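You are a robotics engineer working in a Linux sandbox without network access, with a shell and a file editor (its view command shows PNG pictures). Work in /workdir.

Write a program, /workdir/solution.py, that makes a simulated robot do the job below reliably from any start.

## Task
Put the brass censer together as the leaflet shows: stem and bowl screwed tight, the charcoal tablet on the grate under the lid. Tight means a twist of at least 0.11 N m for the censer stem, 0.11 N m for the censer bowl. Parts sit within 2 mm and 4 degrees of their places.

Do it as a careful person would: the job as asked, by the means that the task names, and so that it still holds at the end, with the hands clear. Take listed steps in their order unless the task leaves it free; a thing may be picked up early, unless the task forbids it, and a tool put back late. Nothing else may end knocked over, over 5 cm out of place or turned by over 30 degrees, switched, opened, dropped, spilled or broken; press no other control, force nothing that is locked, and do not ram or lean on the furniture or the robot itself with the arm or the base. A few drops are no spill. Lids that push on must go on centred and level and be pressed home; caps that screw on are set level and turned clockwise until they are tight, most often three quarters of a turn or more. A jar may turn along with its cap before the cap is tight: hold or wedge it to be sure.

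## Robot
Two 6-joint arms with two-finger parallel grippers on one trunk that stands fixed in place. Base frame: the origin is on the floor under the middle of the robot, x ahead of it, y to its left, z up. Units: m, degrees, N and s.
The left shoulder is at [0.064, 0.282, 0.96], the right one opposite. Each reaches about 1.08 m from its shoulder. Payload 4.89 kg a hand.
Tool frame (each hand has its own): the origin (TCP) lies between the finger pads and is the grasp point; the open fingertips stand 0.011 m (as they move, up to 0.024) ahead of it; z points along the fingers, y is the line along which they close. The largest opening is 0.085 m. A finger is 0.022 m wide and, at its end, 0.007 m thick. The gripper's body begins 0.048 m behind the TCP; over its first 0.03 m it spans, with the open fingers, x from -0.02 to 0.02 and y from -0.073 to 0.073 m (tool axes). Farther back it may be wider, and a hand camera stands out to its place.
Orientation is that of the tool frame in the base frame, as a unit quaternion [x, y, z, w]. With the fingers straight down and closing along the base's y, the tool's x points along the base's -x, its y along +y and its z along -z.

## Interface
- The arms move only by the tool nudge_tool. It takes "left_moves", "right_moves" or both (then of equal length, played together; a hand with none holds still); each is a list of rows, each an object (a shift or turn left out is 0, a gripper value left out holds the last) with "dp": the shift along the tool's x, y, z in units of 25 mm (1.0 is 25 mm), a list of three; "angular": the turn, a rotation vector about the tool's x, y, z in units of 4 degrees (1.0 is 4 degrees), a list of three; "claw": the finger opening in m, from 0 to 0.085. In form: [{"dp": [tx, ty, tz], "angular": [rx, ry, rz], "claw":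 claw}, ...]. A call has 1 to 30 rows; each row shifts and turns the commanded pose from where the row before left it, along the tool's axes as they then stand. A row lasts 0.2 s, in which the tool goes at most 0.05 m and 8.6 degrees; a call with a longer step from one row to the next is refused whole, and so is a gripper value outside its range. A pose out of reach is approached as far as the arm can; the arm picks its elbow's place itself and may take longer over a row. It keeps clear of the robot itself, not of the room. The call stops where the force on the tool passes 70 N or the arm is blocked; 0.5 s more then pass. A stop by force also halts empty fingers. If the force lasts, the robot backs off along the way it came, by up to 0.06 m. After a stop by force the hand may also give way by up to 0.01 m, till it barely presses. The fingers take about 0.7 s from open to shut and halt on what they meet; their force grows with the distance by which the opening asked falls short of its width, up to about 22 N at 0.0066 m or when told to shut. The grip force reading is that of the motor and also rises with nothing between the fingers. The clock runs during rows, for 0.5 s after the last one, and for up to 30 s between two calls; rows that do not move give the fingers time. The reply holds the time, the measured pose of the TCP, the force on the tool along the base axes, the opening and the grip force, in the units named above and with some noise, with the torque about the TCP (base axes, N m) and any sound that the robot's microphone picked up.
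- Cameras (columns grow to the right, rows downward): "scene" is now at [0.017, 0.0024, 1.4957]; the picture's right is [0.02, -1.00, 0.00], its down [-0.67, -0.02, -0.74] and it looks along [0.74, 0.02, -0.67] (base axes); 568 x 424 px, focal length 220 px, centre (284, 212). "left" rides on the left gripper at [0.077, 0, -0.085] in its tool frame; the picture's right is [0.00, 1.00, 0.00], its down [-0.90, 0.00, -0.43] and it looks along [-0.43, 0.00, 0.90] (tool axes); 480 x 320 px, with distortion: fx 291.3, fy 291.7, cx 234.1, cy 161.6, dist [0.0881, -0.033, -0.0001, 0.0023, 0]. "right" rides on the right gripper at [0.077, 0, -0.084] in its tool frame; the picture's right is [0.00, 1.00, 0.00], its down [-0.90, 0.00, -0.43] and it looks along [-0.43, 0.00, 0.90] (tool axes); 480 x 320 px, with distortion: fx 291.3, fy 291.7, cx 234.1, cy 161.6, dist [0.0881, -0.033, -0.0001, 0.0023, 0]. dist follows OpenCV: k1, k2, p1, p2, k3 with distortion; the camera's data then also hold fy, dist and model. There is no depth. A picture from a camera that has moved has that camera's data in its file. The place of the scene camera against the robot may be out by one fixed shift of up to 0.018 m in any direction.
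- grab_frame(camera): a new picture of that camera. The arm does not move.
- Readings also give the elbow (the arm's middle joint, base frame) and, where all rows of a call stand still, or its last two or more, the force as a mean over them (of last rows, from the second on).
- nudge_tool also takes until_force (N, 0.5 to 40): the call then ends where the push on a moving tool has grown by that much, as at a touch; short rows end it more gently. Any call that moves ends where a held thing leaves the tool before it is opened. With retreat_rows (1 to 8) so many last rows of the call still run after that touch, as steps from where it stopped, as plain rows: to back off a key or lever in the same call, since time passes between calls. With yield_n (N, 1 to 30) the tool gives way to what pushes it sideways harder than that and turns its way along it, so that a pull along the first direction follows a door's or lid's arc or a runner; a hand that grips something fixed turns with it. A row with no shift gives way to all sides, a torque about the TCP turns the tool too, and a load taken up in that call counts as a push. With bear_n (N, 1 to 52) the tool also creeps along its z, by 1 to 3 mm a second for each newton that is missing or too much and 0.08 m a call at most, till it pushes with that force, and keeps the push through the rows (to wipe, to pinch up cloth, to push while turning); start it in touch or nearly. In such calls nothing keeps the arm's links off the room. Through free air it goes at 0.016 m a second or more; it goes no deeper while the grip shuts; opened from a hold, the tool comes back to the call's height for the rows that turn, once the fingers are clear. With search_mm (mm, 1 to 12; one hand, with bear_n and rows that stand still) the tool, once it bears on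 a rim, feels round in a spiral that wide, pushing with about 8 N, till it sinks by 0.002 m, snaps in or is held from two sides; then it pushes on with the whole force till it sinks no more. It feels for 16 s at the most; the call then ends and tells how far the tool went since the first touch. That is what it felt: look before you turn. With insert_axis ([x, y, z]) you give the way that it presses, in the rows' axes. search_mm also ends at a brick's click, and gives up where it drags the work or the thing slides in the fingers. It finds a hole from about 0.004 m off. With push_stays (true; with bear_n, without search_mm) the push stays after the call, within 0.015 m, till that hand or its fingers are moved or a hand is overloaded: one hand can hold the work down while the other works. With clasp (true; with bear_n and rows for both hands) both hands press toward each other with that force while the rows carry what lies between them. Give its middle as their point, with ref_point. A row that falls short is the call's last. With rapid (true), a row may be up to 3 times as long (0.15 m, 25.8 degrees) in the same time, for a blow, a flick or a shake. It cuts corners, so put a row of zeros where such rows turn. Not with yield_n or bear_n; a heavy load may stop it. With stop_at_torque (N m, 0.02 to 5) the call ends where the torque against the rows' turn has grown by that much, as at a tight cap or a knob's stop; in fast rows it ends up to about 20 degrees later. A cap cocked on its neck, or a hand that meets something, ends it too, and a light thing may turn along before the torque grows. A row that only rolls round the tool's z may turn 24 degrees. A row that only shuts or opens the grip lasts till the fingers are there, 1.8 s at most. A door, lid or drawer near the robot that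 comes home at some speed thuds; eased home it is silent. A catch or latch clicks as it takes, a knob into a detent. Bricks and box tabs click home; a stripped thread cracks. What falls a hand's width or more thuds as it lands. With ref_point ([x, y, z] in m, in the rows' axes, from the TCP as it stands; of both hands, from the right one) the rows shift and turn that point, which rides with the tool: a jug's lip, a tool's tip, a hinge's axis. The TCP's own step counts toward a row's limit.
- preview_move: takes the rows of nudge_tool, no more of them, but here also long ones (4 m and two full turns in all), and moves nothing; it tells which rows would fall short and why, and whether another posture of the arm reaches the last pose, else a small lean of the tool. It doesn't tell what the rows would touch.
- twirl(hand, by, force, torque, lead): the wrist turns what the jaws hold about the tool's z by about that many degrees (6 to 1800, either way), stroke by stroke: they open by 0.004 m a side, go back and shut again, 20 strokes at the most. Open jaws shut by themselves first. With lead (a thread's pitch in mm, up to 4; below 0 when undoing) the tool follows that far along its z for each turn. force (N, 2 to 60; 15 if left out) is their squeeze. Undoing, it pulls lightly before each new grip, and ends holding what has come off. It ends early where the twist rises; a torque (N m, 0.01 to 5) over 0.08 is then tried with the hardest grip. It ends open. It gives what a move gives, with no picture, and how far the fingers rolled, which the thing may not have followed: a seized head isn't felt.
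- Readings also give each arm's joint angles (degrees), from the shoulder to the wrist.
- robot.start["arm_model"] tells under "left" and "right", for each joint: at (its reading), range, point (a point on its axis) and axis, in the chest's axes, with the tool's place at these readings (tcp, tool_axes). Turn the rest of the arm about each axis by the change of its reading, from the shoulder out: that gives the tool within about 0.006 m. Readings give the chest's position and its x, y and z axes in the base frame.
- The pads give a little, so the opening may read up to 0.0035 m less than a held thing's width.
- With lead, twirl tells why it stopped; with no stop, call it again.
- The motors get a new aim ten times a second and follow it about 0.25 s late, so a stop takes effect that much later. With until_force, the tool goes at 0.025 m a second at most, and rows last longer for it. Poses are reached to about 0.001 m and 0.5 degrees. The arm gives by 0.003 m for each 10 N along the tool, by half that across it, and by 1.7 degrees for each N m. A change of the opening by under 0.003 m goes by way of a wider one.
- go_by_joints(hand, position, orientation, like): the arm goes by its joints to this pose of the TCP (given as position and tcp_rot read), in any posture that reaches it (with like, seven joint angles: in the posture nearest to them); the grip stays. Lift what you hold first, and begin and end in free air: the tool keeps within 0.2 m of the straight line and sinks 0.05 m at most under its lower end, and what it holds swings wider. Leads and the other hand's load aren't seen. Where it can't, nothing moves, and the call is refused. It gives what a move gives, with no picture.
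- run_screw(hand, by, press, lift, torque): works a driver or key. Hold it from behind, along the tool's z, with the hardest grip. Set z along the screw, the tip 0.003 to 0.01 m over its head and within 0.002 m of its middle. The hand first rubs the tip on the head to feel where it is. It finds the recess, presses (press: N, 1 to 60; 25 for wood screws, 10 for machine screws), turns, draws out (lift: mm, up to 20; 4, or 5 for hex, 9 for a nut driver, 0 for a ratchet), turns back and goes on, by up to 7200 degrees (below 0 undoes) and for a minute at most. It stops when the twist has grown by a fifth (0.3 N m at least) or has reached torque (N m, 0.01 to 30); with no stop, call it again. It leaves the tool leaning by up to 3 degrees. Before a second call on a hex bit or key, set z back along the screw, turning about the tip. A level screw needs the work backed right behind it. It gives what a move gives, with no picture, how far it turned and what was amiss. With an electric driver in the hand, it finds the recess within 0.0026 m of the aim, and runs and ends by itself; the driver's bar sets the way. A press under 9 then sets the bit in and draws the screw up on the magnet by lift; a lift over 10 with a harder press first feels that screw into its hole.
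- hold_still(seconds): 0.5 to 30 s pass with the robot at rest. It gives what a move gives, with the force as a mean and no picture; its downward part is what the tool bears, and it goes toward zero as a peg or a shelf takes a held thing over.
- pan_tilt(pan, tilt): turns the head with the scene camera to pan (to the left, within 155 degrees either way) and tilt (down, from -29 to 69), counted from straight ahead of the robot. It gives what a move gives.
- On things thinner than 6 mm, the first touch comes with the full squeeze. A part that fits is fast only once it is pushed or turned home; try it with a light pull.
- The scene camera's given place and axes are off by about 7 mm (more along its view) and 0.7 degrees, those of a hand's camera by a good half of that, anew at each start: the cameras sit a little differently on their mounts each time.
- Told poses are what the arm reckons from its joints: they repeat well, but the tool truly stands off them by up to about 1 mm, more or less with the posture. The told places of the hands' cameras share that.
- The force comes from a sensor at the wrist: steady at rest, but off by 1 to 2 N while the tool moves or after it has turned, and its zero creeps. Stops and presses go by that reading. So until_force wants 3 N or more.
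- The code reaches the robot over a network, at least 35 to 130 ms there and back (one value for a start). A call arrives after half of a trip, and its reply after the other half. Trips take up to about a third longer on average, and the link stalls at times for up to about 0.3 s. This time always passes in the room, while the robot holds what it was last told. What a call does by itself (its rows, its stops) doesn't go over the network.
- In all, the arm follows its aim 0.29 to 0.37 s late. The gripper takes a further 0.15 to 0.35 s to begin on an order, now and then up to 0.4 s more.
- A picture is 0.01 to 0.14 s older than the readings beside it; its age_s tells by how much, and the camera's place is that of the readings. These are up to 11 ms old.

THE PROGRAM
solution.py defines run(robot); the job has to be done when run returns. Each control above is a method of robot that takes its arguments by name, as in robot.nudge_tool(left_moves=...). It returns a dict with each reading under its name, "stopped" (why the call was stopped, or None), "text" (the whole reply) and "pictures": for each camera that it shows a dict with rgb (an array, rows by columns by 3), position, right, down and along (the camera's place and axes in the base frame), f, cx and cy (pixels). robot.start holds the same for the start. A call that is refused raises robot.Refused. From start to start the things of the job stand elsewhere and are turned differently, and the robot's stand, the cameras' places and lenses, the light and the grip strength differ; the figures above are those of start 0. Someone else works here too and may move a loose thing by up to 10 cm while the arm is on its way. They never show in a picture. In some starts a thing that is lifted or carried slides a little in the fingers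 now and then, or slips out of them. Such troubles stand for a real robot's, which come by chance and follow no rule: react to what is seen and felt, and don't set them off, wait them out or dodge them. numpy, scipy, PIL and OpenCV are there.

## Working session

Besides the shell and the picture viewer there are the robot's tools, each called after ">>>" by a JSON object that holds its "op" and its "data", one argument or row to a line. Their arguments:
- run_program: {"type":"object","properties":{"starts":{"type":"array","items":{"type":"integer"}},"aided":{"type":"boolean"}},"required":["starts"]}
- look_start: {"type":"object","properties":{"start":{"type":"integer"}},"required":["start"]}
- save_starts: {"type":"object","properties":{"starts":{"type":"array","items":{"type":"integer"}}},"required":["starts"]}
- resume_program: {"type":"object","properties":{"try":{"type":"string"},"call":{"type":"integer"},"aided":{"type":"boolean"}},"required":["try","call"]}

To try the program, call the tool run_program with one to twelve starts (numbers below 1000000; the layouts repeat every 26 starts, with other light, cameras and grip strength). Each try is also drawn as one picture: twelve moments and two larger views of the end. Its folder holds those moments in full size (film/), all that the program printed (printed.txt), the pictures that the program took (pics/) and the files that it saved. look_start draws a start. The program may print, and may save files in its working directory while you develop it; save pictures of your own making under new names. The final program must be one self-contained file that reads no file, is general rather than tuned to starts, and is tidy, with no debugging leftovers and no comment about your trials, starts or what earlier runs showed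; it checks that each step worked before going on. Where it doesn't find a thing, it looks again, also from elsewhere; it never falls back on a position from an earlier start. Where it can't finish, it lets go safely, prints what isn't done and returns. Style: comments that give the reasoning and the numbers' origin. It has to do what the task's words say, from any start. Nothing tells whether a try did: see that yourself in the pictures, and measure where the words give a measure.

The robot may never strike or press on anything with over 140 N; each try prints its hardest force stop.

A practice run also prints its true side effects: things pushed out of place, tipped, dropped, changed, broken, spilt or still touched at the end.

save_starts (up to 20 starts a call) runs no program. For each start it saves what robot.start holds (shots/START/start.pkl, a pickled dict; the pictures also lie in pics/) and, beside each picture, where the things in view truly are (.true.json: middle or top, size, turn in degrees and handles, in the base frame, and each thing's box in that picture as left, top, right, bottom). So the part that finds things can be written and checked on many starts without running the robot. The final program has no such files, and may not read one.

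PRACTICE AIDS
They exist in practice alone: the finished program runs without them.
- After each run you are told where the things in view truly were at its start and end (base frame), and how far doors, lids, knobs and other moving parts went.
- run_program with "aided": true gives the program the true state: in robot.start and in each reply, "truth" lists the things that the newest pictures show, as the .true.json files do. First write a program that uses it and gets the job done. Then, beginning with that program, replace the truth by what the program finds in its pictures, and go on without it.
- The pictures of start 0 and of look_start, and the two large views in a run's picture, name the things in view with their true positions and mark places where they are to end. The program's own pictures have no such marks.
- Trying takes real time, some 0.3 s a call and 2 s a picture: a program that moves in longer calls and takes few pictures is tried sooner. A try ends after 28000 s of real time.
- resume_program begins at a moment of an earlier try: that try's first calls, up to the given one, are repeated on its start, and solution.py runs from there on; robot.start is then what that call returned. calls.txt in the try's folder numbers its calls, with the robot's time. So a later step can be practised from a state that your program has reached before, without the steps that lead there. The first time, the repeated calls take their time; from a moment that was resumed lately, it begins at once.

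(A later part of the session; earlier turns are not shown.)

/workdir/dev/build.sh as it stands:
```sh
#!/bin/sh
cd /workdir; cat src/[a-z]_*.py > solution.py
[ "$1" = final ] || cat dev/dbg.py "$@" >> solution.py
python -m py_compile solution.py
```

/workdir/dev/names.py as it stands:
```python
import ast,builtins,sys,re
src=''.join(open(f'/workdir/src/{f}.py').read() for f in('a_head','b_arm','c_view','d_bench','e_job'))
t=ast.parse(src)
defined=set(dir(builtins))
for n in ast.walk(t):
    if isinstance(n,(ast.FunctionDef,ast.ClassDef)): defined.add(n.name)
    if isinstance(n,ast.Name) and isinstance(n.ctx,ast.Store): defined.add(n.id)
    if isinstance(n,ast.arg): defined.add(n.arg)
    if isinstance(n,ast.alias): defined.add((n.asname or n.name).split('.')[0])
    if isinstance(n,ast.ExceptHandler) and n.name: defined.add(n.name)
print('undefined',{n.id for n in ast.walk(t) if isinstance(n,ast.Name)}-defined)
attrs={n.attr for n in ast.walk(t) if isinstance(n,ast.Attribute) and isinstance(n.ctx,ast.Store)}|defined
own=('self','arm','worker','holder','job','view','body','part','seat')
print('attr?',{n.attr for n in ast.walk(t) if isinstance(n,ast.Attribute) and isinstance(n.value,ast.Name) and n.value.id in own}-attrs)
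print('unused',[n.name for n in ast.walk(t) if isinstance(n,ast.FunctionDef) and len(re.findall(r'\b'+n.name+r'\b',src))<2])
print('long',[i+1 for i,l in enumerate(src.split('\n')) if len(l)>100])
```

```bash
cd /workdir && sed -n 301,570p src/d_bench.py
```

```text
            self.failed.append((known.base, (yaw, tilt)))
        raise Trouble(f'the {part.name} is not where it was seen')

    def grip(self, arm, body):
        """From above the body: lower the open fingers round it, centre them, shut and lift."""
        part, (_, yaw, tilt) = body.part, arm.pose()
        self.failed.append((body.base, (yaw, tilt)))        # until it has worked
        if arm.feel(grip_pose(body, yaw, tilt), 6, 0.005):
            # They may have met the foot, 0.015 high, and a fallen part may well lean on that.
            if part not in self.dropped or arm.tcp[2] > grip_pose(body, yaw, tilt)[0][2] + 0.015:
                raise Trouble(f'the fingers met something on their way to the {part.name}')
            arm.move(arm.shifted(0.003 * UP))
        view = arm.view()
        near, share = view.fit(body, stiff=3)
        if share > 0.45 and apart(near.base, body.base) < 0.005:
            body = near
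        elif part not in self.dropped or view.filled(body) < 0.35:      # fallen, it may fit badly
            del self.loose[part]
            raise Trouble(f'the {part.name} is not between the fingers')
        arm.home_in(grip_pose(body, yaw, tilt)[0])
        # A lying part may be gripped askew, and is then wider.
        if not (arm.shut(part) or body.lean and arm.read('opening') > 2 * part.radius):
            raise Trouble(f'the fingers missed the {part.name}')
        del self.loose[part]
        tcp, tool = arm.measured()
        arm.load, arm.grasp = part, (body.base - tcp) @ tool * [1, 0, 1]    # the fingers centre it
        arm.cargo = (np.vstack([body.points[::10], body.base]) - tcp) @ tool
        arm.move(arm.pulled_in(*arm.shifted(UP * lift(part))), step=0.01)
        if not body.lean:
            self.check_load(arm)
            self.dropped.discard(part)
        self.failed.pop()

    def check_load(self, arm):
        """See that the part sits in the fingers as it was gripped; the fit repeats to 0.5 mm."""
        view = arm.view()
        expected = Body(arm.load, view.tcp + view.tool @ arm.grasp)
        body, share = view.fit(expected, stiff=10, reaches=(5, 2.5))
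        slide = np.linalg.norm(body.base - expected.base)
        if not arm.grips(arm.load) or share < 0.45 or slide > 0.0012:
            raise Trouble(f'the {arm.load.name} slipped in the fingers')

    # ---- setting down

    def elbow_room(self, points, but=None):
        """Distance of these points from the nearest loose part."""
        return np.min([apart(points, body.base) for part, body in self.loose.items()
                       if part is not but] + [np.ones(points.shape[:-1])], 0)

    def spare_place(self, arm, tilt, yaws, suits):
        """A free place close by, where this arm can set its load and the worker take it."""
        cells = self.table.cells[::4, ::4].reshape(-1, 3)
        # A hand round a part takes up 0.07 to each side, round the censer it needs more.
        room = np.min([self.table.at(self.table.room, cells) - 0.08, self.elbow_room(cells) - 0.11,
                       apart(cells, self.site) - 0.15, 0.87 - apart(cells, self.worker.root)], 0)
        order = np.argsort(apart(cells, arm.tcp) - 10 * np.minimum(room, 0))
        for cell in cells[order][room[order] > -0.04]:
            body = Body(arm.load, self.table.under(cell))
            cost, yaw, _ = self.choose_grip(arm, body, [tilt], yaws)
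            if cost < abs(tilt) + 30 and (suits(body.base, yaw) if suits else self.handy(body)):
                return body.base
        raise Trouble(f'there is no free place for the {arm.load.name}')

    def set_down(self, arm, place=None, swing=0, yaws=None, suits=None):
        """Carry the load to a place on the table, swinging it by so much, and put it down."""
        tilt = arm.pose()[2] + swing
        place = self.spare_place(arm, tilt, yaws, suits) if place is None else place
        cost, yaw, _ = self.choose_grip(arm, Body(arm.load, place), [tilt], yaws)
        if cost == np.inf:
            raise Trouble(f'the place for the {arm.load.name} is out of reach')
        tool = tool_axes(yaw, tilt)
        up = lift(arm.load) - (arm.cargo @ tool.T)[:, 2].min()
        self.travel(arm, (self.table.under(place - tool @ arm.grasp, up), yaw, tilt))
        self.put_down(arm)

    def put_down(self, arm):
        """Lower the load until the table bears it, let go and see how it stands."""
        lowest = arm.outline(hand_points(arm.read('opening')), *arm.pose())[:, 2].min()
        arm.feel(arm.shifted(UP * (self.table.height - lowest)), 4, 0.002)
        self.let_go(arm)
        self.look(arm)

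    def let_go(self, arm):
        arm.claw(arm.load.gape())
        arm.load = None
        self.withdraw(arm)

    def withdraw(self, arm):
        """Lift the open fingers straight up until they are out of a part's way, then hover."""
        poses = arm.shifted(0.035 * UP), hover_pose(arm.pose())
        arm.move(*(arm.pulled_in(*pose) for pose in poses), step=0.015)

    def fetch(self, part):
        """Move a part to a spare place."""
        arm = self.worker if self.holding else self.handier(part)
        self.grip(arm, self.approach(arm, part))
        self.set_down(arm)

    def lay_ready(self, part):
        """See that a part stands on the table, where it is handy."""
        if self.aloft(self.find(part)):
            self.fetch(part)
        for _ in range(TRIES):
            body = self.find(part)
            if not body.lean and self.handy(body):
                return
            self.unhold()       # the holder may be in the way, or reach it better
            if body.lean:
                self.stand_up(part)
            else:
                self.fetch(part)
        raise Trouble(f'the {part.name} is not yet at hand')

    # ---- after a slip

    def righting_grip(self, arm, body):
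        """A grip aslant, from which the hand can swing a lying body back on its feet, or None.

        With the camera below, the hand can tilt by 45 degrees before that meets the table.
        """
        swing = body.part.leans[body.lean]
        tilts = min(swing / 2, 45) - np.array([0, swing])
        sides = [None, None] if body.lean == 180 else body.across()[:, None]
        cost, yaw, tilt = min(self.choose_grip(arm, body, [tilt], yaws)
                              for tilt, yaws in zip(tilts, sides))
        return (cost, yaw, tilt) if cost < abs(tilt) + 50 else None

    def stand_up(self, part):
        """One move toward setting a fallen part on its feet."""
        arm = self.handier(part)
        body = self.approach(arm, part)
        if not body.lean:
            return
        righting = self.righting_grip(arm, body)
        cost, yaw, tilt = righting or self.choose_grip(arm, body)
        others = [other for other in self.loose.values() if other.part is not part]
        neighbour = min(others, key=lambda other: apart(other.base, body.base), default=None)
        if cost > abs(tilt) + 60 and neighbour and apart(neighbour.base, body.base) < 0.1:
            self.fetch(neighbour.part)
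            return
        if cost == np.inf:
            raise Trouble(f'the {part.name} lies out of reach')
        self.travel(arm, hover_pose(grip_pose(body, yaw, tilt)), part.gape())
        self.grip(arm, body)
        if righting:
            self.set_down(arm, swing=-part.leans[body.lean] * np.sign(tilt))
        elif abs(tilt) > 15:        # first bring it within easy reach
            self.set_down(arm)
        else:       # lay it in the open with its top toward the arm, where the hand can tilt
            spin = arm.heading(arm.tcp) + 180 - body.heading + np.array([-30, 30])
            self.set_down(arm, yaws=yaw + spin, suits=lambda base, to: self.righting_grip(
                arm, Body(part, base, body.lean, body.heading + to - yaw)))

    def free_hands(self):
        """Put down what a hand still carries, and lift the hands off the work."""
        for arm in self.arms:
            part = arm.load
            if part:
                self.dropped.add(part)
            if part and arm.loaded():
                below = arm.tcp + arm.tool @ arm.grasp
                room = min(gaps(below * LEVEL, self.obstacles()).min(initial=1),
                           self.table.at(self.table.room, below))
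                if room < part.radius + 0.005 or self.built and apart(below, self.site) < 0.1:
                    # It may have slid down as far as the pads are long.
                    arm.cargo = np.vstack([arm.cargo, arm.cargo - 0.03 * UP @ arm.tool])
                    self.set_down(arm)
                else:
                    self.put_down(arm)
            elif part:
                self.let_go(arm)
                self.look(arm)
            elif self.table and arm.tcp[2] < self.table.height + 0.16 \
                    and not (self.holding and arm is self.holder):
                if arm.read('grasp_force') > 3:     # shut on something
                    arm.claw(min(arm.read('opening') + 0.01, OPEN))
                self.withdraw(arm)

    # ---- holding the foot

    def hold_pose(self, site, back=0.0, up=0.0):
        """The holder's pose: pads 2.5 mm over the table, their tips just past the foot's middle.

        A tilt of 70 is flat enough to leave the worker room, and steep enough to clear the table.
        """
        yaw = -10 * self.holder.side
        behind = (0.008 + back) * tool_axes(yaw, 0)[:, 0]
        return self.table.under(site, 0.0195 + up) + behind, yaw, 70

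    def hold(self):
        """The holder comes in from the front and shuts on the foot; the worker watches."""
        holder = self.holder
        self.travel(holder, self.hold_pose(self.site, 0.075, 0.13), OPEN)
        self.holding = True
        met = holder.feel(self.hold_pose(self.site, 0.06, 0.004), 8, 0.005)
        self.site = self.sight([0])
        if met or holder.feel(self.hold_pose(self.site), 8, 0.005):
            raise Trouble('the holder met something on its way')
        if not holder.shut(FOOT):
            raise Trouble('the holder missed the foot')
        self.site = self.sight()

    def unhold(self):
        if self.holding:
            self.holder.claw(OPEN)
            self.holder.move(self.hold_pose(self.site, 0.06, 0.004), step=0.01)
            self.park(self.worker)
            self.holder.move(self.hold_pose(self.site, 0.09, 0.13), step=0.02)
            self.holding = False

    def sight(self, yaws=(90, -90)):
        """A point on the axis of the censer's top part, as the worker sees it from above.

        From opposite sides, errors in the part's height and the camera's mount cancel.
        """
        worker, seat = self.worker, self.seat(self.built[-1])
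        found = []
        for yaw in sorted(yaws, key=lambda yaw: abs(yaw - worker.pose()[1])):
            self.travel(worker, hover_pose(grip_pose(seat, yaw, 0)), 0.06)
            view = worker.view()
            # Between the holder's black fingers the dark foot has no outline.
            body, share = view.stud(seat) if seat.part is FOOT else view.fit(seat)
            if share < 0.45:
                raise self.astray('is not to be seen on the censer')
            found.append(body.base)
        return np.mean(found, 0)

    def astray(self, why):
        """Count the censer's top part as loose again, unless it is screwed tight."""
        part = self.built[-1]
        if part not in self.tight:
            self.dropped.add(self.built.pop())
        return Trouble(f'the {part.name} {why}')


def gaps(points, cylinders):
    """Distance of each point from each upright cylinder, below 0 inside it."""
    points = points[..., None, :]
    return np.maximum(apart(points, cylinders) - cylinders[:, 2], points[..., 2] - cylinders[:, 3])


def tilts_for(part):
    """Screwing needs an upright hand."""
    return [0] if part in SCREWED else TILTS[:5]


def lift(part):
    """How high a part is carried: low, but so that it falls clear of the fingers if it slips."""
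    return part.height - part.low + 0.005


def grip_pose(body, yaw, tilt):
    """The pose that has the pads' lowest corner at body.low, on the body's diameter."""
    sin, cos = abs(np.sin(np.radians(tilt))), np.cos(np.radians(tilt))
    tip = fingertip(2 * body.part.radius)
    back = max(tip * sin - 0.011 * cos, 0) * np.sign(tilt) * tool_axes(yaw, 0)[:, 0]
    return body.base + back + UP * (body.low + tip * cos + 0.011 * sin), yaw, tilt


def hover_pose(pose, share=1.0):
    """Above the pose, and behind it if it is tilted, so that the part stays in sight."""
    along = tool_axes(*pose[1:])[:, 2]
    return pose[0] + share * HOVER * (UP - along * LEVEL), *pose[1:]
```

```bash
cd /workdir && cat src/e_job.py; cat dev/dbg.py dev/h2.py dev/seg.sh dev/ed.py
```

```text
# --------------------------------------------------------------------------------- the job

FLUTE = 45          # the stem has eight; the hand goes back by whole ones, to grip it alike
STROKE = 3 * FLUTE
SNUG = 0.055        # N m: more than a thread takes while it runs freely
TWIST = 0.165       # N m: well over the 0.11 asked, as the sensor is good to about 0.02
MISHAPS = 30        # the most that are put up with


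class Job(Bench):
    """The steps of the leaflet."""

    def __init__(self, robot):
        super().__init__(robot)
        self.turned = 0         # how far the newest part has been screwed
        self.allowance = dict.fromkeys(LAID, 0.0)       # makes up for the way a part last missed

    def assemble(self):
        """After a mishap, free the hands and take the stage up again from what is there."""
        stages = [self.survey, self.share_work, self.build]
        for _ in range(MISHAPS):
            try:
                while stages:
                    self.free_hands()
                    stages[0]()
                    del stages[0]
                return
            except Trouble as trouble:
                print(f'Trying again: {trouble}.')
        raise Defeat('too many mishaps')

    # ---- arranging the table

    def share_work(self):
        """Make the arm that reaches the parts best the worker, and lay them ready for it."""
        bodies = [self.find(part) for part in PARTS]
        self.worker, self.holder = sorted(self.arms, key=lambda arm: sum(
            min(self.choose_grip(arm, body)[0], 60) for body in bodies[1:]))
        self.site = self.choose_site()
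        for part in PARTS[1:]:
            self.lay_ready(part)

    def choose_site(self):
        """A place 0.07 behind the front edge: the holder's camera hangs 0.1 behind the foot."""
        sites = [self.table.under((self.table.front(y) + 0.07, y))
                 for y in np.arange(-0.25, 0.26, 0.01)]
        sites = [site for site in sites if apart(site, self.worker.root) < 0.87
                 and self.table.at(self.table.room, site + [0.04, 0, 0]) > 0.085
                 and self.table.at(self.table.from_clutter, site) > 0.12
                 and self.holder.reaches(*self.hold_pose(site))]
        if not sites:
            raise Trouble('no place to build that both hands reach')
        return max(sites, key=lambda site: min(self.elbow_room(site, FOOT), 0.17)
                   - 0.05 * abs(site[1] - 0.05 * self.worker.side))

    def found_censer(self):
        """Stand the foot on the site and have the holder grip it."""
        self.unhold()
        self.built = []
        if apart(self.find(FOOT).base, self.site) > 0.006:
            arm = self.handier(FOOT)
            self.site = self.choose_site()
            tilts = [tilt for tilt in TILTS
                     if self.choose_grip(arm, self.seat(FOOT), [tilt])[0] < np.inf]
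            self.grip(arm, self.approach(arm, FOOT, tilts))
            self.set_down(arm, self.site)
        if apart(self.find(FOOT).base, self.site) > 0.01:
            raise Trouble('the foot is not where it was set down')
        self.site = self.loose.pop(FOOT).base
        self.built = [FOOT]
        self.hold()

    # ---- building

    def build(self):
        """Make sure of what stands so far, then add the other parts."""
        if not self.built:
            self.found_censer()
        wanted = PARTS[len(self.built):]
        if wanted and wanted[0] in self.dropped:    # it may hide the top part, or have hit it
            self.lay_ready(wanted[0])
        self.secure(self.built[-1], fresh=False)
        for part in wanted:
            self.add(part)
            self.secure(part, fresh=True)

    def secure(self, part, fresh):
        if part in LAID:
            self.check_seat(part, fresh)
        elif part in SCREWED and part not in self.tight:
            self.screw_tight(part)

    def add(self, part):
        """Take the next part to the censer and set it on."""
        worker = self.worker
        if not self.holder.grips(FOOT):
            self.unhold()
        for other in PARTS[len(self.built) + 1:]:       # someone may have put one in the way
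            if other in self.loose and apart(self.loose[other].base, self.site) < 0.1:
                self.fetch(other)
        self.lay_ready(part)
        if not self.holding:
            self.hold()
        body = self.approach(worker, part, tilts_for(part))
        if body.lean or not self.holding:
            raise Trouble(f'the {part.name} is no longer at hand')
        self.grip(worker, body)
        seat, tilt = self.seat(part), worker.pose()[2]
        _, yaw, _ = (self.stroke_pose(part) if part in SCREWED
                     else self.choose_grip(worker, seat, [tilt]))
        top = self.seat(self.built[-1]).base + self.built[-1].height * UP
        above = top + 0.012 * UP - tool_axes(yaw, tilt) @ worker.grasp
        # It comes in from behind: should it slip, it falls away from the holder and the edge.
        self.travel(worker, worker.pulled_in(above + [part.radius + 0.045, 0, 0], yaw, tilt))
        self.check_load(worker)
        worker.move((above, yaw, tilt), step=0.02)
        self.check_load(worker)
        if part in SCREWED:
            self.set_on_stud(part, top)
        else:       # caught on the rim below, grate and lid would stand 6 mm too high
            aim = top + self.allowance[part]
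            self.seek(aim, top[2] - seat.base[2], 0.0028, circle(0.0009, 0, 4))
            if part is TABLET:      # nothing guides it, and the hand strays on its way down
                worker.move(worker.shifted(0.0012 * UP))
                worker.home_in(aim - worker.tool @ worker.grasp, 0.0004)
            self.let_go(worker)
        self.built.append(part)

    def seek(self, target, depth, within, asides):
        """Lower the load at the target, or else beside it, until it gets that near the depth."""
        for aside in [0, *asides]:
            if self.lower(target + aside, depth) < within:
                return
            self.worker.move(self.worker.shifted(0.004 * UP))
        raise Trouble(f'the {self.worker.load.name} does not go down to its seat')

    def lower(self, target, depth):
        """Lead the load's base through the target and on by that depth, until it bears.

        Returns how far it stays short. At 5 mm/s the arm's lag adds only 3 N to the touch.
        """
        worker = self.worker
        _, yaw, tilt = worker.pose()
        tcp = target - worker.tool @ worker.grasp
        if not worker.feel((tcp + 0.004 * UP, yaw, tilt), 5, 0.004):
            worker.home_in(tcp, 0.0005)
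            worker.feel(worker.shifted(-UP * (depth + 0.01)), 5, 0.001)
        if not worker.grips(worker.load):
            raise Trouble(f'the {worker.load.name} slipped out of the fingers')
        return worker.read('position')[2] - tcp[2] + depth

    def check_seat(self, part, fresh):
        """See that a laid part is down and on the axis.

        Of the 2 mm allowed, the sight's error takes 0.4. The grate has 1 mm of play, so the
        parts on it aim half way between it and the bowl, which takes 0.5 more. Grate and lid
        have rims that centre them, the tablet has none.
        """
        off = self.sight() - self.seat(part).base
        if np.linalg.norm(off[:2]) > (0.0011 if part is TABLET else 0.0015) or off[2] > 0.0035:
            if fresh:
                self.allowance[part] = LEVEL * np.clip(self.allowance[part] - off / 2, -1e-3, 1e-3)
            raise self.astray('is off its seat')
        if part is GRATE:
            self.site = self.site + off / 2

    # ---- screwing

    def set_on_stud(self, part, top):
        """Find the stud with the part's bore, and give it a first stroke so that it stays."""
        worker = self.worker
        # The thread begins 3.5 mm down, but heights are good to only 1.5 mm. So first feel
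        # for the top of the stud with the flat beside the bore.
        beside = self.lower(top + 0.005 * worker.tool[:, 1], 0.0035)
        worker.move(worker.shifted(0.004 * UP))
        # The bore takes the stud from 0.8 mm off.
        self.seek(top, 0.0035, beside - 0.0018, [*circle(0.0009, 0, 6), *circle(0.0018, 0, 10)])
        self.turned = 0
        self.stroke(part, STROKE)
        worker.load = None

    def stroke_pose(self, part):
        """Where a stroke begins, so that the fingers stay off the holder's side throughout."""
        return grip_pose(self.seat(part), self.holder.pose()[1] + STROKE / 2, 0)

    def stroke(self, part, angle):
        """Turn clockwise, pressing with about 5 N (2 N a mm), and open; returns the twist.

        The sensor's zero drifts by up to 0.3 N m as the wrist rolls. So the twist is what goes
        when the fingers open, and the stop by torque is only a safeguard.
        """
        worker = self.worker
        tcp, yaw, _ = worker.shifted(-0.0022 * UP)
        swing, limit = (15, 0.45) if angle > 20 else (1.5, 0.3)
        rows = worker.rows([(tcp, yaw, 0), (tcp, yaw - angle, 0)], swing=swing)
        stopped = worker.send(rows + [{}], stop_at_torque=limit)
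        wound = worker.read('wrist_torque')[2]
        self.turned += yaw - worker.pose()[1]
        worker.send([{'claw': part.gape(0.0055)}, {}])
        if stopped and 'torque' not in stopped:
            raise Trouble(f'turning the {part.name} was {stopped}')
        if stopped:     # a long stroke is also stopped by the jolt with which the thread catches
            return SNUG if angle > 20 else limit
        return wound - worker.read('wrist_torque')[2]

    def screw_tight(self, part):
        """Turn the part down its stud, stroke by stroke.

        The thread is four turns long. Over its last 45 degrees the twist rises to 0.2 N m and
        then it ends hard, so the last strokes are short and slow.
        """
        worker, (tcp, first, _) = self.worker, self.stroke_pose(part)
        twist = 0
        while twist < TWIST:
            if self.turned > 5 * 360:
                raise self.astray('does not take its thread')
            angle = np.clip(4 * 360 - 60 - self.turned, 20, STROKE) if twist < SNUG else 8
            yaw = worker.pose()[1]
            back = FLUTE * ((first + 1 - yaw) // FLUTE)
            worker.move((tcp, yaw, 0), (tcp, yaw + back, 0), step=0.01, swing=20)
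            worker.home_in(tcp, 0.001)
            if not worker.shut(part):
                raise self.astray('came off its stud')
            twist = self.stroke(part, angle)
        if self.turned < 3 * 360:
            raise Defeat(f'the {part.name} binds before it is down')
        self.tight.append(part)
        self.site = self.sight()

    # ---- the end

    def leave(self):
        """Put down what is still carried and take both hands away."""
        self.free_hands()
        self.unhold()
        for arm in self.arms:
            self.park(arm)


def run(robot):
    job = Job(robot)
    for step in job.assemble, job.leave:
        try:
            step()
        except (Trouble, Defeat, robot.Refused) as trouble:
            print(f'Stopped: {trouble}.')
    undone = [part.name for part in PARTS
              if part not in (job.tight if part in SCREWED else job.built)]
    print(f'Not done: {", ".join(undone)}.' if undone else 'The censer is together.')


# ---- development logging (not part of the final program)
import sys, pickle, functools, traceback
_TN=dict(zip(PARTS,['censer foot','censer stem','censer bowl','censer grate','charcoal tablet','pierced lid']))
_LOG=open('log.txt','w'); _print=print
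def print(*a,**k):
    _print(*a,file=_LOG,flush=True)
    if traceback.extract_stack(limit=2)[0].name not in('_log','call'): _print(*[str(x)[:700] for x in a])
_D=[]; _T={}; _S={'clock':0,'n':0}
def _f(x):
    if isinstance(x,Part) or isinstance(x,Arm): return x.name
    if isinstance(x,Body): return x.part.name+_f(x.base)+(' L%d H%d'%(x.lean,x.heading) if x.lean else '')
    if isinstance(x,View): return 'v%d'%getattr(x,'idx',-1)
    if isinstance(x,np.ndarray): return str(np.round(x*1000,1).tolist())
    if isinstance(x,(float,np.floating)): return '%.4g'%x
    if isinstance(x,(tuple,list)): return '('+' '.join(map(_f,x))+')'
    if isinstance(x,dict): return '{'+' '.join(_f(k)+':'+_f(v) for k,v in x.items())+'}'
    return str(x)[:150]
def _log(*a): print('%6.1f #%d'%(_S['clock'],_S['n']),*map(_f,a),flush=True)
def _wrap(cls,name,pre=False):
    if not hasattr(cls,name): return
    f=getattr(cls,name)
    @functools.wraps(f)
    def g(self,*a,**k):
        if pre: _log('>>',name,*a,k or '')
        r=f(self,*a,**k)
        if not pre: _log(name,*a,'->',r)
        return r
    setattr(cls,name,g)
for _n in('grip','fetch','set_down','hold','unhold','add','free_hands','put_down','stand_up','astray'): _wrap(Job,_n,True)
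for _n in('lower','spare_place','choose_site','sight','stroke'): _wrap(Job,_n)
_fit=View.fit
def fit(self,body,*a,**k):
    r=_fit(self,body,*a,**k); who=sys._getframe(1).f_code.co_name
    if who not in('sightings','<listcomp>','survey'): _log('  fit',who,self,body,'d',r[0].base-body.base,r[1])
    return r
_look=Bench.look
def look(self,arm,*a):
    o=dict(self.loose); v=_look(self,arm,*a)
    _log('  look',v,[b for p,b in self.loose.items() if p not in o or apart(b.base,o[p].base)>.006 or b.lean!=o[p].lean],['-'+p.name for p in o if p not in self.loose]); return v
Bench.look=look
View.fit=fit
_wrap(View,'stud')
_ARMS=[]; _ai=Arm.__init__
def _init(s,*a): _ai(s,*a); _ARMS.append(s)
Arm.__init__=_init
_view=Arm.view
def view(self):
    v=_view(self); v.idx=len(_D)
    _D.append(dict({k:x for k,x in _S['pic'].items() if k!='rgb'},call=_S['n'],hand=self.name,tcp=(v.tcp,v.tool),opening=float(v.opening),mount=self.mount,truth=dict(_T),load=self.load and self.load.name,grasp=self.grasp,who=[s.name for s in traceback.extract_stack(limit=5)]))
    return v
Arm.view=view
class _Robot:
    def __init__(s,r): s.r=r; s.start=r.start; s.Refused=r.Refused
    def __getattr__(s,n):
        def call(**k):
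            r=getattr(s.r,n)(**k); _S['n']+=1; _S['clock']=r.get('clock',_S['clock'])
            ex={a:b for a,b in r.items() if not a.startswith(('left','right','chest','head')) and a not in('text','pictures','truth','clock','arm_model') and b}
            if n=='grab_frame': _S['pic']=r['pictures'][k['camera']]
            h='left' if 'left_moves' in k else 'right'
            if n=='nudge_tool': print('      .',_S['n'],h[0],len(k[h+'_moves']),r[h+'_position'],r[h+'_joint angles'][-1],r[h+'_wrist_force'],r[h+'_wrist_torque'][2],r[h+'_opening'],r[h+'_grasp_force'])
            if ex: _log('   !',{a:str(b)[:75] for a,b in ex.items() if not a.startswith('stopped ')})
            for t in r.get('truth') or []:
                o=_T.get(t['name'])
                if t['name'] in _TN.values() and n=='grab_frame' and (not o or o['centre']!=t['centre'] or o['tilt']!=t['tilt']): _log('   truth',t['name'],str(t['centre']),t['yaw'],t['tilt'])
                _T[t['name']]=t
                for a in _ARMS:
                    if a.load and _TN[a.load]==t['name'] and a.name+'_position' in r:
                        R=Rotation.from_quat(r[a.name+'_tcp_rot']).as_matrix()
                        _log('   inhand',a.load,(np.array(t['centre'])-r[a.name+'_position']-UP*a.load.height/2)@R-a.grasp,t['tilt'])
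            return r
        return call
MISHAPS=12
_run=run
def run(robot):
    try: _run(_Robot(robot))
    except Exception as e: _print(traceback.format_exc(),file=_LOG); print('CRASH',repr(e)[:100])
    finally:
        pickle.dump(_D,open('data.pkl','wb')); _log('END')

# ---- harness: let each part fall once on the last leg to the censer
_move=Arm.move; _fell=set()
def _mv(self,*poses,**k):
    if self.load and sys._getframe(1).f_code.co_name=='add' and k.get('step')==0.02 and self.load not in _fell:
        p=self.load; _fell.add(p)
        rng=np.random.default_rng(int(abs(self.tcp).sum()*1e5)); f=rng.uniform(.3,1)
        tcp,yaw,tilt=poses[0]
        _move(self,(self.tcp+f*(tcp-self.tcp),yaw,tilt),step=.02)
        self.claw(p.gape(.002)); print('DROP',p.name,round(1e3*apart(tcp,self.tcp))); self.shut(p)
        raise Trouble('dropped')
    _move(self,*poses,**k)
Arm.move=_mv
MISHAPS=20
_p0=print
def print(*a,**k):
    if 'dropped' in str(a[0]) or 'slipped' in str(a[0]) or a[0]=='DROP' or traceback.extract_stack(limit=2)[0].name in('_log','call'): _print(*a,file=_LOG,flush=True)
    else: _p0(*a,**k)
#!/bin/sh
# seg.sh RUN PATTERN N [skip]: N condensed lines from the first match on
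grep -v '^      \.\|  !\|inhand\|fit approach\|free_hands\|stroke [a-z]* 135 -> -\?0\(.0[0-4]\)\?$\|look v[0-9]* () ()' /workdir/runs/$1/log.txt | sed -n "/$2/,\$p" | tail -n +${4:-1} | head -$3 | sed 's/^ *[0-9.]* #/#/; s/censer //; s/  */ /g' | cut -c1-120
def sub(f,a,b):
    s=open(f).read(); assert s.count(a)==1,(f,a,s.count(a)); open(f,'w').write(s.replace(a,b))
def between(f,a,b,new):
    s=open(f).read(); i=s.index(a); j=s.index(b,i); open(f,'w').write(s[:i]+new+s[j:])
H,A,V,B,J,D=['/workdir/'+x for x in('src/a_head.py','src/b_arm.py','src/c_view.py','src/d_bench.py','src/e_job.py','dev/dbg.py')]
```

```bash
cd /workdir && sh dev/build.sh final && python dev/names.py; wc -l solution.py; sh dev/seg.sh 033_start58 'DROP stem' 40
```

```text
undefined set()
attr? set()
unused ['run']
long []
1442 solution.py
DROP stem 0
Trying again: dropped.
#82 >> set_down left 
#82 spare_place left 7.043e-15 None None -> [840.0, 60.0, 739.1]
Trying again: the stem slipped from the grip.
#86 look v25 (stem[679.3, 123.1, 760.6]) ()
#86 >> fetch stem 
#88 look v26 (stem[681.8, 121.7, 761.8]) ()
#88 >> grip left stem[681.8, 121.7, 761.8] 
#90 fit grip v27 stem[681.8, 121.7, 761.8] d [0.1, -0.4, 0.6] 0.9
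Trying again: the left arm did not arrive: stopped in row 6 (right hand): the held thing left the tool; the commanded po
#94 >> set_down left 
#94 spare_place left 0.3405 None None -> [840.0, 60.0, 739.1]
#95 >> put_down left 
#99 look v28 (stem[857.7, 55.5, 739.1] L91 H162) ()
#99 >> unhold 
#103 >> stand_up stem 
#107 look v29 (stem[856.9, 55.4, 739.1] L91 H164) ()
#108 >> grip left stem[856.9, 55.4, 739.1] L91 H164 
#111 fit grip v30 stem[856.9, 55.4, 739.1] L91 H164 d [0.0, 0.0, 0.0] 0
#115 >> set_down left {swing:-82}
#115 spare_place left -40.97 None None -> [840.0, 60.0, 739.1]
#116 >> put_down left 
#120 look v31 (stem[852.4, 85.4, 739.1] L91 H59) ()
#120 >> unhold 
#120 >> stand_up stem 
#122 >> unhold 
#126 look v34 (stem[870.2, 85.6, 739.1] L91 H121) ()
#128 look v35 (stem[865.0, 87.4, 739.1] L91 H212) ()
#129 >> grip left stem[865.0, 87.4, 739.1] L91 H212 
Trying again: the fingers met something on their way to the stem.
#131 >> unhold 
#131 >> stand_up stem 
#133 look v36 (stem[849.6, 93.5, 739.1] L91 H64) ()
#135 look v37 (stem[851.4, 91.4, 739.1] L91 H73) ()
#136 >> grip left stem[851.4, 91.4, 739.1] L91 H73 
#138 fit grip v38 stem[851.4, 91.4, 739.1] L91 H73 d [0.0, 0.0, 0.0] 0
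#140 >> set_down left {swing:82}
#140 spare_place left 41 None None -> [860.0, 80.0, 739.1]
#141 >> put_down left 
```

>>> {"op": "run_program", "data": {
  "starts": [100,101,102,103,104,105,106,107,108,109,110,111]
}}

```text
start 100: the program ran to its end; ended at 710 s after 372 calls; force stops 0; side effects: none; picture: runs/034_start100/film.png
truly, at the start (base frame, m): censer foot middle [0.797, 0.16, 0.752], turned -24.0 degrees; censer grate middle [0.863, 0.004, 0.75], turned -62.0 degrees; charcoal tablet middle [0.909, 0.3, 0.747], turned -67.0 degrees; pierced lid middle [0.894, 0.164, 0.767], turned -122.0 degrees; censer stem middle [0.759, 0.02, 0.761], turned -27.0 degrees; censer bowl middle [0.954, 0.03, 0.758], turned 86.0 degrees; long tape strip middle [0.805, 0.655, 0.827], its own corners [[0.806, 0.671, 0.845], [0.79, 0.662, 0.845], [0.803, 0.64, 0.809], [0.819, 0.649, 0.809]], 69% lying open; tape holder middle [0.836, 0.601, 0.791], turned -150.0 degrees
truly, at the end (base frame, m): censer foot middle [0.735, 0.23, 0.752], turned -18.0 degrees; censer grate middle [0.735, 0.231, 0.833], turned -38.0 degrees; charcoal tablet middle [0.735, 0.23, 0.848], turned -73.0 degrees; pierced lid middle [0.735, 0.23, 0.865], turned -119.0 degrees; censer bowl middle [0.735, 0.23, 0.811], turned 71.0 degrees
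Trying again: the bowl is not between the fingers.
Trying again: the grate slipped from the grip.
Trying again: the grate slipped in the fingers.
The censer is together.

start 101: the program ran to its end; ended at 684 s after 343 calls; force stops 0; side effects: none; picture: runs/034_start101/film.png
truly, at the start (base frame, m): censer foot middle [0.802, 0.109, 0.752], turned -98.0 degrees; censer grate middle [0.904, 0.264, 0.75], turned 3.0 degrees; charcoal tablet middle [0.68, 0.186, 0.747], turned 158.0 degrees; pierced lid middle [0.726, 0.01, 0.767], turned 121.0 degrees; censer stem middle [0.901, 0.052, 0.761], turned 155.0 degrees; censer bowl middle [0.88, 0.39, 0.758], turned 165.0 degrees; long tape strip middle [0.755, 0.655, 0.827], its own corners [[0.756, 0.671, 0.845], [0.74, 0.662, 0.845], [0.753, 0.64, 0.809], [0.769, 0.649, 0.809]], 69% lying open; tape holder middle [0.786, 0.601, 0.791], turned -150.0 degrees
truly, at the end (base frame, m): censer foot middle [0.679, 0.109, 0.752], turned -101.0 degrees; censer grate middle [0.679, 0.109, 0.833], turned -11.0 degrees; charcoal tablet middle [0.678, 0.109, 0.848], turned 152.0 degrees; pierced lid middle [0.678, 0.109, 0.865], turned 127.0 degrees; censer stem middle [0.679, 0.109, 0.779], turned -127.0 degrees; censer bowl middle [0.679, 0.109, 0.811], turned -118.0 degrees
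The censer is together.

start 102: the program ran to its end; ended at 593 s after 293 calls; force stops 0; side effects: none; picture: runs/034_start102/film.png
truly, at the start (base frame, m): censer foot middle [0.832, -0.072, 0.752], turned 56.0 degrees; censer grate middle [0.771, 0.066, 0.75], turned -63.0 degrees; charcoal tablet middle [0.879, 0.1, 0.747], turned -40.0 degrees; pierced lid middle [0.937, -0.043, 0.767], turned -60.0 degrees; censer stem middle [0.842, 0.312, 0.761], turned 139.0 degrees; censer bowl middle [0.69, 0.261, 0.758], turned 12.0 degrees; tape holder middle [0.786, 0.551, 0.791], turned -150.0 degrees; long tape strip middle [0.755, 0.605, 0.827], its own corners [[0.756, 0.621, 0.845], [0.74, 0.612, 0.845], [0.753, 0.59, 0.809], [0.769, 0.599, 0.809]], 69% lying open
truly, at the end (base frame, m): censer foot middle [0.684, -0.059, 0.752], turned 158.0 degrees; censer grate middle [0.684, -0.059, 0.833], turned -73.0 degrees; charcoal tablet middle [0.685, -0.059, 0.848], turned -55.0 degrees; pierced lid middle [0.685, -0.059, 0.865], turned 174.0 degrees; censer stem middle [0.684, -0.059, 0.779], turned -139.0 degrees; censer bowl middle [0.684, -0.059, 0.811], turned 97.0 degrees; long tape strip middle [0.755, 0.605, 0.827], its own corners [[0.756, 0.621, 0.845], [0.74, 0.612, 0.845], [0.753, 0.59, 0.809], [0.769, 0.599, 0.809]], 69% lying open; tape holder middle [0.786, 0.551, 0.791], turned -150.0 degrees
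The censer is together.

start 103: the program ran to its end; ended at 892 s after 442 calls; force stops 0; side effects: none; picture: runs/034_start103/film.png
truly, at the start (base frame, m): censer foot middle [0.685, -0.022, 0.752], turned 58.0 degrees; censer grate middle [0.705, -0.126, 0.75], turned 4.0 degrees; charcoal tablet middle [0.831, -0.159, 0.747], turned 0.0 degrees; pierced lid middle [0.951, -0.174, 0.767], turned -135.0 degrees; censer stem middle [0.808, -0.031, 0.761], turned 3.0 degrees; censer bowl middle [0.925, -0.051, 0.758], turned 13.0 degrees; long tape strip middle [0.755, 0.455, 0.827], its own corners [[0.756, 0.471, 0.845], [0.74, 0.462, 0.845], [0.753, 0.44, 0.809], [0.769, 0.449, 0.809]], 69% lying open; tape holder middle [0.786, 0.401, 0.791], turned -150.0 degrees
truly, at the end (base frame, m): censer foot middle [0.681, 0.092, 0.752], turned 68.0 degrees; censer grate middle [0.68, 0.091, 0.833], turned -54.0 degrees; charcoal tablet middle [0.681, 0.091, 0.848], turned 20.0 degrees; pierced lid middle [0.68, 0.091, 0.865], turned -4.0 degrees; censer stem middle [0.681, 0.092, 0.779], turned 66.0 degrees; censer bowl middle [0.681, 0.092, 0.811], turned 133.0 degrees; long tape strip middle [0.755, 0.455, 0.827], its own corners [[0.756, 0.471, 0.845], [0.74, 0.462, 0.845], [0.753, 0.44, 0.809], [0.769, 0.449, 0.809]], 69% lying open; tape holder middle [0.786, 0.401, 0.791], turned -150.0 degrees
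Trying again: the bowl slipped from the grip.
Trying again: the grate slipped from the grip.
Trying again: the grate slipped from the grip.
Trying again: the grate slipped from the grip.
Trying again: the lid does not go down to its seat.
The censer is together.

start 104: the program ran to its end; ended at 657 s after 330 calls; force stops 0; side effects: none; picture: runs/034_start104/film.png
truly, at the start (base frame, m): censer foot middle [0.91, 0.095, 0.752], turned 167.0 degrees; censer grate middle [0.793, 0.017, 0.75], turned 28.0 degrees; charcoal tablet middle [0.884, -0.119, 0.747], turned 178.0 degrees; pierced lid middle [0.8, 0.18, 0.767], turned -53.0 degrees; censer stem middle [0.727, -0.123, 0.761], turned 67.0 degrees; censer bowl middle [1.002, 0.046, 0.758], turned -97.0 degrees; long tape strip middle [0.805, 0.555, 0.827], its own corners [[0.806, 0.571, 0.845], [0.79, 0.562, 0.845], [0.803, 0.54, 0.809], [0.819, 0.549, 0.809]], 69% lying open; tape holder middle [0.836, 0.501, 0.791], turned -150.0 degrees
truly, at the end (base frame, m): censer foot middle [0.73, 0.1, 0.752], turned 164.0 degrees; censer grate middle [0.73, 0.101, 0.833], turned 32.0 degrees; charcoal tablet middle [0.731, 0.101, 0.848], turned 39.0 degrees; pierced lid middle [0.73, 0.1, 0.865], turned -60.0 degrees; censer bowl middle [0.73, 0.1, 0.811], turned -73.0 degrees
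The censer is together.

start 105: the program ran to its end; ended at 597 s after 286 calls; force stops 0; side effects: none; picture: runs/034_start105/film.png
truly, at the start (base frame, m): censer foot middle [0.806, 0.158, 0.752], turned -50.0 degrees; censer grate middle [0.773, 0.015, 0.75], turned -82.0 degrees; charcoal tablet middle [0.959, 0.036, 0.747], turned 53.0 degrees; pierced lid middle [0.852, -0.138, 0.767], turned -26.0 degrees; censer stem middle [0.817, 0.245, 0.761], turned -61.0 degrees; censer bowl middle [0.871, 0.032, 0.758], turned -120.0 degrees; long tape strip middle [0.855, 0.555, 0.827], its own corners [[0.856, 0.571, 0.845], [0.84, 0.562, 0.845], [0.853, 0.54, 0.809], [0.869, 0.549, 0.809]], 69% lying open; tape holder middle [0.886, 0.501, 0.791], turned -150.0 degrees
truly, at the end (base frame, m): censer foot middle [0.786, 0.121, 0.752], turned -22.0 degrees; censer grate middle [0.785, 0.121, 0.833], turned 1.0 degrees; charcoal tablet middle [0.785, 0.121, 0.848], turned -49.0 degrees; pierced lid middle [0.785, 0.121, 0.865], turned -116.0 degrees; censer bowl middle [0.786, 0.121, 0.811], turned -22.0 degrees
The censer is together.

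start 106: the program ran to its end; ended at 611 s after 297 calls; force stops 0; side effects: none; picture: runs/034_start106/film.png
truly, at the start (base frame, m): censer foot middle [0.794, -0.045, 0.752], turned -99.0 degrees; censer grate middle [0.993, -0.019, 0.75], turned 24.0 degrees; charcoal tablet middle [0.864, 0.083, 0.747], turned 33.0 degrees; pierced lid middle [1.043, 0.152, 0.767], turned 90.0 degrees; censer stem middle [0.755, 0.135, 0.761], turned 163.0 degrees; censer bowl middle [0.917, 0.242, 0.758], turned 84.0 degrees; long tape strip middle [0.804, 0.606, 0.827], its own corners [[0.806, 0.621, 0.845], [0.79, 0.612, 0.845], [0.803, 0.59, 0.809], [0.819, 0.599, 0.809]], 69% lying open; tape holder middle [0.836, 0.551, 0.791], turned -150.0 degrees
truly, at the end (base frame, m): censer foot middle [0.736, -0.041, 0.752], turned -101.0 degrees; censer grate middle [0.735, -0.042, 0.833], turned -58.0 degrees; charcoal tablet middle [0.735, -0.042, 0.848], turned 22.0 degrees; pierced lid middle [0.735, -0.042, 0.865], turned -32.0 degrees; censer stem middle [0.736, -0.041, 0.779], turned -102.0 degrees; censer bowl middle [0.736, -0.041, 0.811], turned 171.0 degrees; long tape strip middle [0.804, 0.606, 0.827], its own corners [[0.806, 0.621, 0.845], [0.79, 0.612, 0.845], [0.803, 0.59, 0.809], [0.819, 0.599, 0.809]], 69% lying open
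The censer is together.

start 107: the program ran to its end; ended at 699 s after 333 calls; force stops 0; side effects: none; picture: runs/034_start107/film.png
truly, at the start (base frame, m): censer foot middle [0.89, -0.12, 0.752], turned 4.0 degrees; censer grate middle [0.798, -0.044, 0.75], turned 66.0 degrees; charcoal tablet middle [1.05, -0.067, 0.747], turned 76.0 degrees; pierced lid middle [0.745, 0.106, 0.767], turned 175.0 degrees; censer stem middle [0.961, 0.306, 0.761], turned -29.0 degrees; censer bowl middle [0.786, 0.297, 0.758], turned -141.0 degrees; long tape strip middle [0.805, 0.555, 0.827], its own corners [[0.806, 0.571, 0.845], [0.79, 0.562, 0.845], [0.803, 0.54, 0.809], [0.819, 0.549, 0.809]], 69% lying open; tape holder middle [0.836, 0.501, 0.791], turned -150.0 degrees
truly, at the end (base frame, m): censer foot middle [0.734, 0.214, 0.752], turned -17.0 degrees; censer grate middle [0.734, 0.213, 0.833], turned 82.0 degrees; charcoal tablet middle [0.734, 0.213, 0.848], turned 156.0 degrees; pierced lid middle [0.734, 0.213, 0.865], turned -177.0 degrees; censer bowl middle [0.734, 0.214, 0.811], turned -59.0 degrees
The censer is together.

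start 108: the program ran to its end; ended at 694 s after 350 calls; force stops 0; side effects: none; picture: runs/034_start108/film.png
truly, at the start (base frame, m): censer foot middle [0.79, 0.104, 0.752], turned 28.0 degrees; censer grate middle [0.714, -0.007, 0.75], turned 145.0 degrees; charcoal tablet middle [0.713, -0.128, 0.747], turned 116.0 degrees; pierced lid middle [0.816, -0.09, 0.767], turned -158.0 degrees; censer stem middle [0.777, -0.186, 0.761], turned -37.0 degrees; censer bowl middle [0.693, 0.088, 0.758], turned -116.0 degrees; tape holder middle [0.786, 0.451, 0.791], turned -150.0 degrees
truly, at the end (base frame, m): censer foot middle [0.682, 0.188, 0.752], turned 36.0 degrees; pierced lid middle [0.682, 0.188, 0.865], turned -134.0 degrees; censer stem middle [0.682, 0.188, 0.779], turned 13.0 degrees; censer bowl middle [0.682, 0.188, 0.811], turned -50.0 degrees; tape holder middle [0.786, 0.451, 0.791], turned -150.0 degrees
Trying again: the stem slipped in the fingers.
Trying again: the bowl slipped in the fingers.
Trying again: the grate slipped from the grip.
The censer is together.

start 109: the program ran to its end; ended at 621 s after 316 calls; force stops 0; side effects: none; picture: runs/034_start109/film.png
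truly, at the start (base frame, m): censer foot middle [0.854, 0.084, 0.752], turned -18.0 degrees; censer grate middle [0.98, 0.074, 0.75], turned -118.0 degrees; charcoal tablet middle [0.87, 0.188, 0.747], turned 103.0 degrees; pierced lid middle [0.94, 0.25, 0.767], turned -102.0 degrees; censer stem middle [0.865, 0.007, 0.761], turned 102.0 degrees; censer bowl middle [0.949, -0.051, 0.758], turned 153.0 degrees; long tape strip middle [0.805, 0.605, 0.827], its own corners [[0.806, 0.621, 0.845], [0.79, 0.612, 0.845], [0.803, 0.59, 0.809], [0.819, 0.599, 0.809]], 69% lying open; tape holder middle [0.836, 0.551, 0.791], turned -150.0 degrees
truly, at the end (base frame, m): censer foot middle [0.736, 0.101, 0.752], turned -3.0 degrees; censer grate middle [0.736, 0.101, 0.833], turned 89.0 degrees; charcoal tablet middle [0.736, 0.101, 0.848], turned 80.0 degrees; pierced lid middle [0.736, 0.101, 0.865], turned -115.0 degrees; censer stem middle [0.736, 0.101, 0.779], turned -157.0 degrees; censer bowl middle [0.736, 0.101, 0.811], turned -162.0 degrees
The censer is together.

start 110: the program ran to its end; ended at 1007 s after 489 calls; force stops 0; side effects: none; picture: runs/034_start110/film.png
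truly, at the start (base frame, m): censer foot middle [0.881, 0.101, 0.752], turned 25.0 degrees; censer grate middle [0.708, 0.134, 0.75], turned 87.0 degrees; charcoal tablet middle [0.918, 0.18, 0.747], turned -98.0 degrees; pierced lid middle [0.7, -0.041, 0.767], turned -161.0 degrees; censer stem middle [0.803, 0.068, 0.761], turned 177.0 degrees; censer bowl middle [0.763, 0.279, 0.758], turned 5.0 degrees; long tape strip middle [0.755, 0.655, 0.827], its own corners [[0.756, 0.671, 0.845], [0.74, 0.662, 0.845], [0.753, 0.64, 0.809], [0.769, 0.649, 0.809]], 69% lying open; tape holder middle [0.786, 0.601, 0.791], turned -150.0 degrees
truly, at the end (base frame, m): censer foot middle [0.687, -0.001, 0.752], turned 15.0 degrees; censer grate middle [0.686, -0.001, 0.833], turned 78.0 degrees; charcoal tablet middle [0.686, -0.001, 0.848], turned -138.0 degrees; pierced lid middle [0.686, -0.002, 0.865], turned -165.0 degrees; censer stem middle [0.687, -0.001, 0.779], turned -48.0 degrees; censer bowl middle [0.687, -0.001, 0.811], turned 91.0 degrees
Trying again: the stem slipped in the fingers.
Trying again: the grate slipped from the grip.
Trying again: the lid slipped from the grip.
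Trying again: the lid slipped from the grip.
Trying again: the lid slipped from the grip.
Trying again: the tablet is off its seat.
Trying again: the tablet slipped from the grip.
The censer is together.

start 111: the program ran to its end; ended at 610 s after 299 calls; force stops 0; side effects: none; picture: runs/034_start111/film.png
truly, at the start (base frame, m): censer foot middle [0.795, 0.232, 0.752], turned -162.0 degrees; censer grate middle [0.956, 0.007, 0.75], turned -107.0 degrees; charcoal tablet middle [0.86, -0.18, 0.747], turned 85.0 degrees; pierced lid middle [0.848, -0.078, 0.767], turned 156.0 degrees; censer stem middle [0.776, -0.005, 0.761], turned -130.0 degrees; censer bowl middle [1.028, -0.14, 0.758], turned -174.0 degrees; long tape strip middle [0.805, 0.505, 0.827], its own corners [[0.806, 0.521, 0.845], [0.79, 0.512, 0.845], [0.803, 0.49, 0.809], [0.819, 0.499, 0.809]], 69% lying open; tape holder middle [0.836, 0.451, 0.791], turned -150.0 degrees
truly, at the end (base frame, m): censer foot middle [0.736, -0.141, 0.752], turned 171.0 degrees; charcoal tablet middle [0.735, -0.141, 0.848], turned 45.0 degrees; pierced lid middle [0.736, -0.141, 0.865], turned -177.0 degrees; censer stem middle [0.736, -0.141, 0.779], turned -88.0 degrees; censer bowl middle [0.736, -0.141, 0.811], turned -3.0 degrees
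The censer is together.
```

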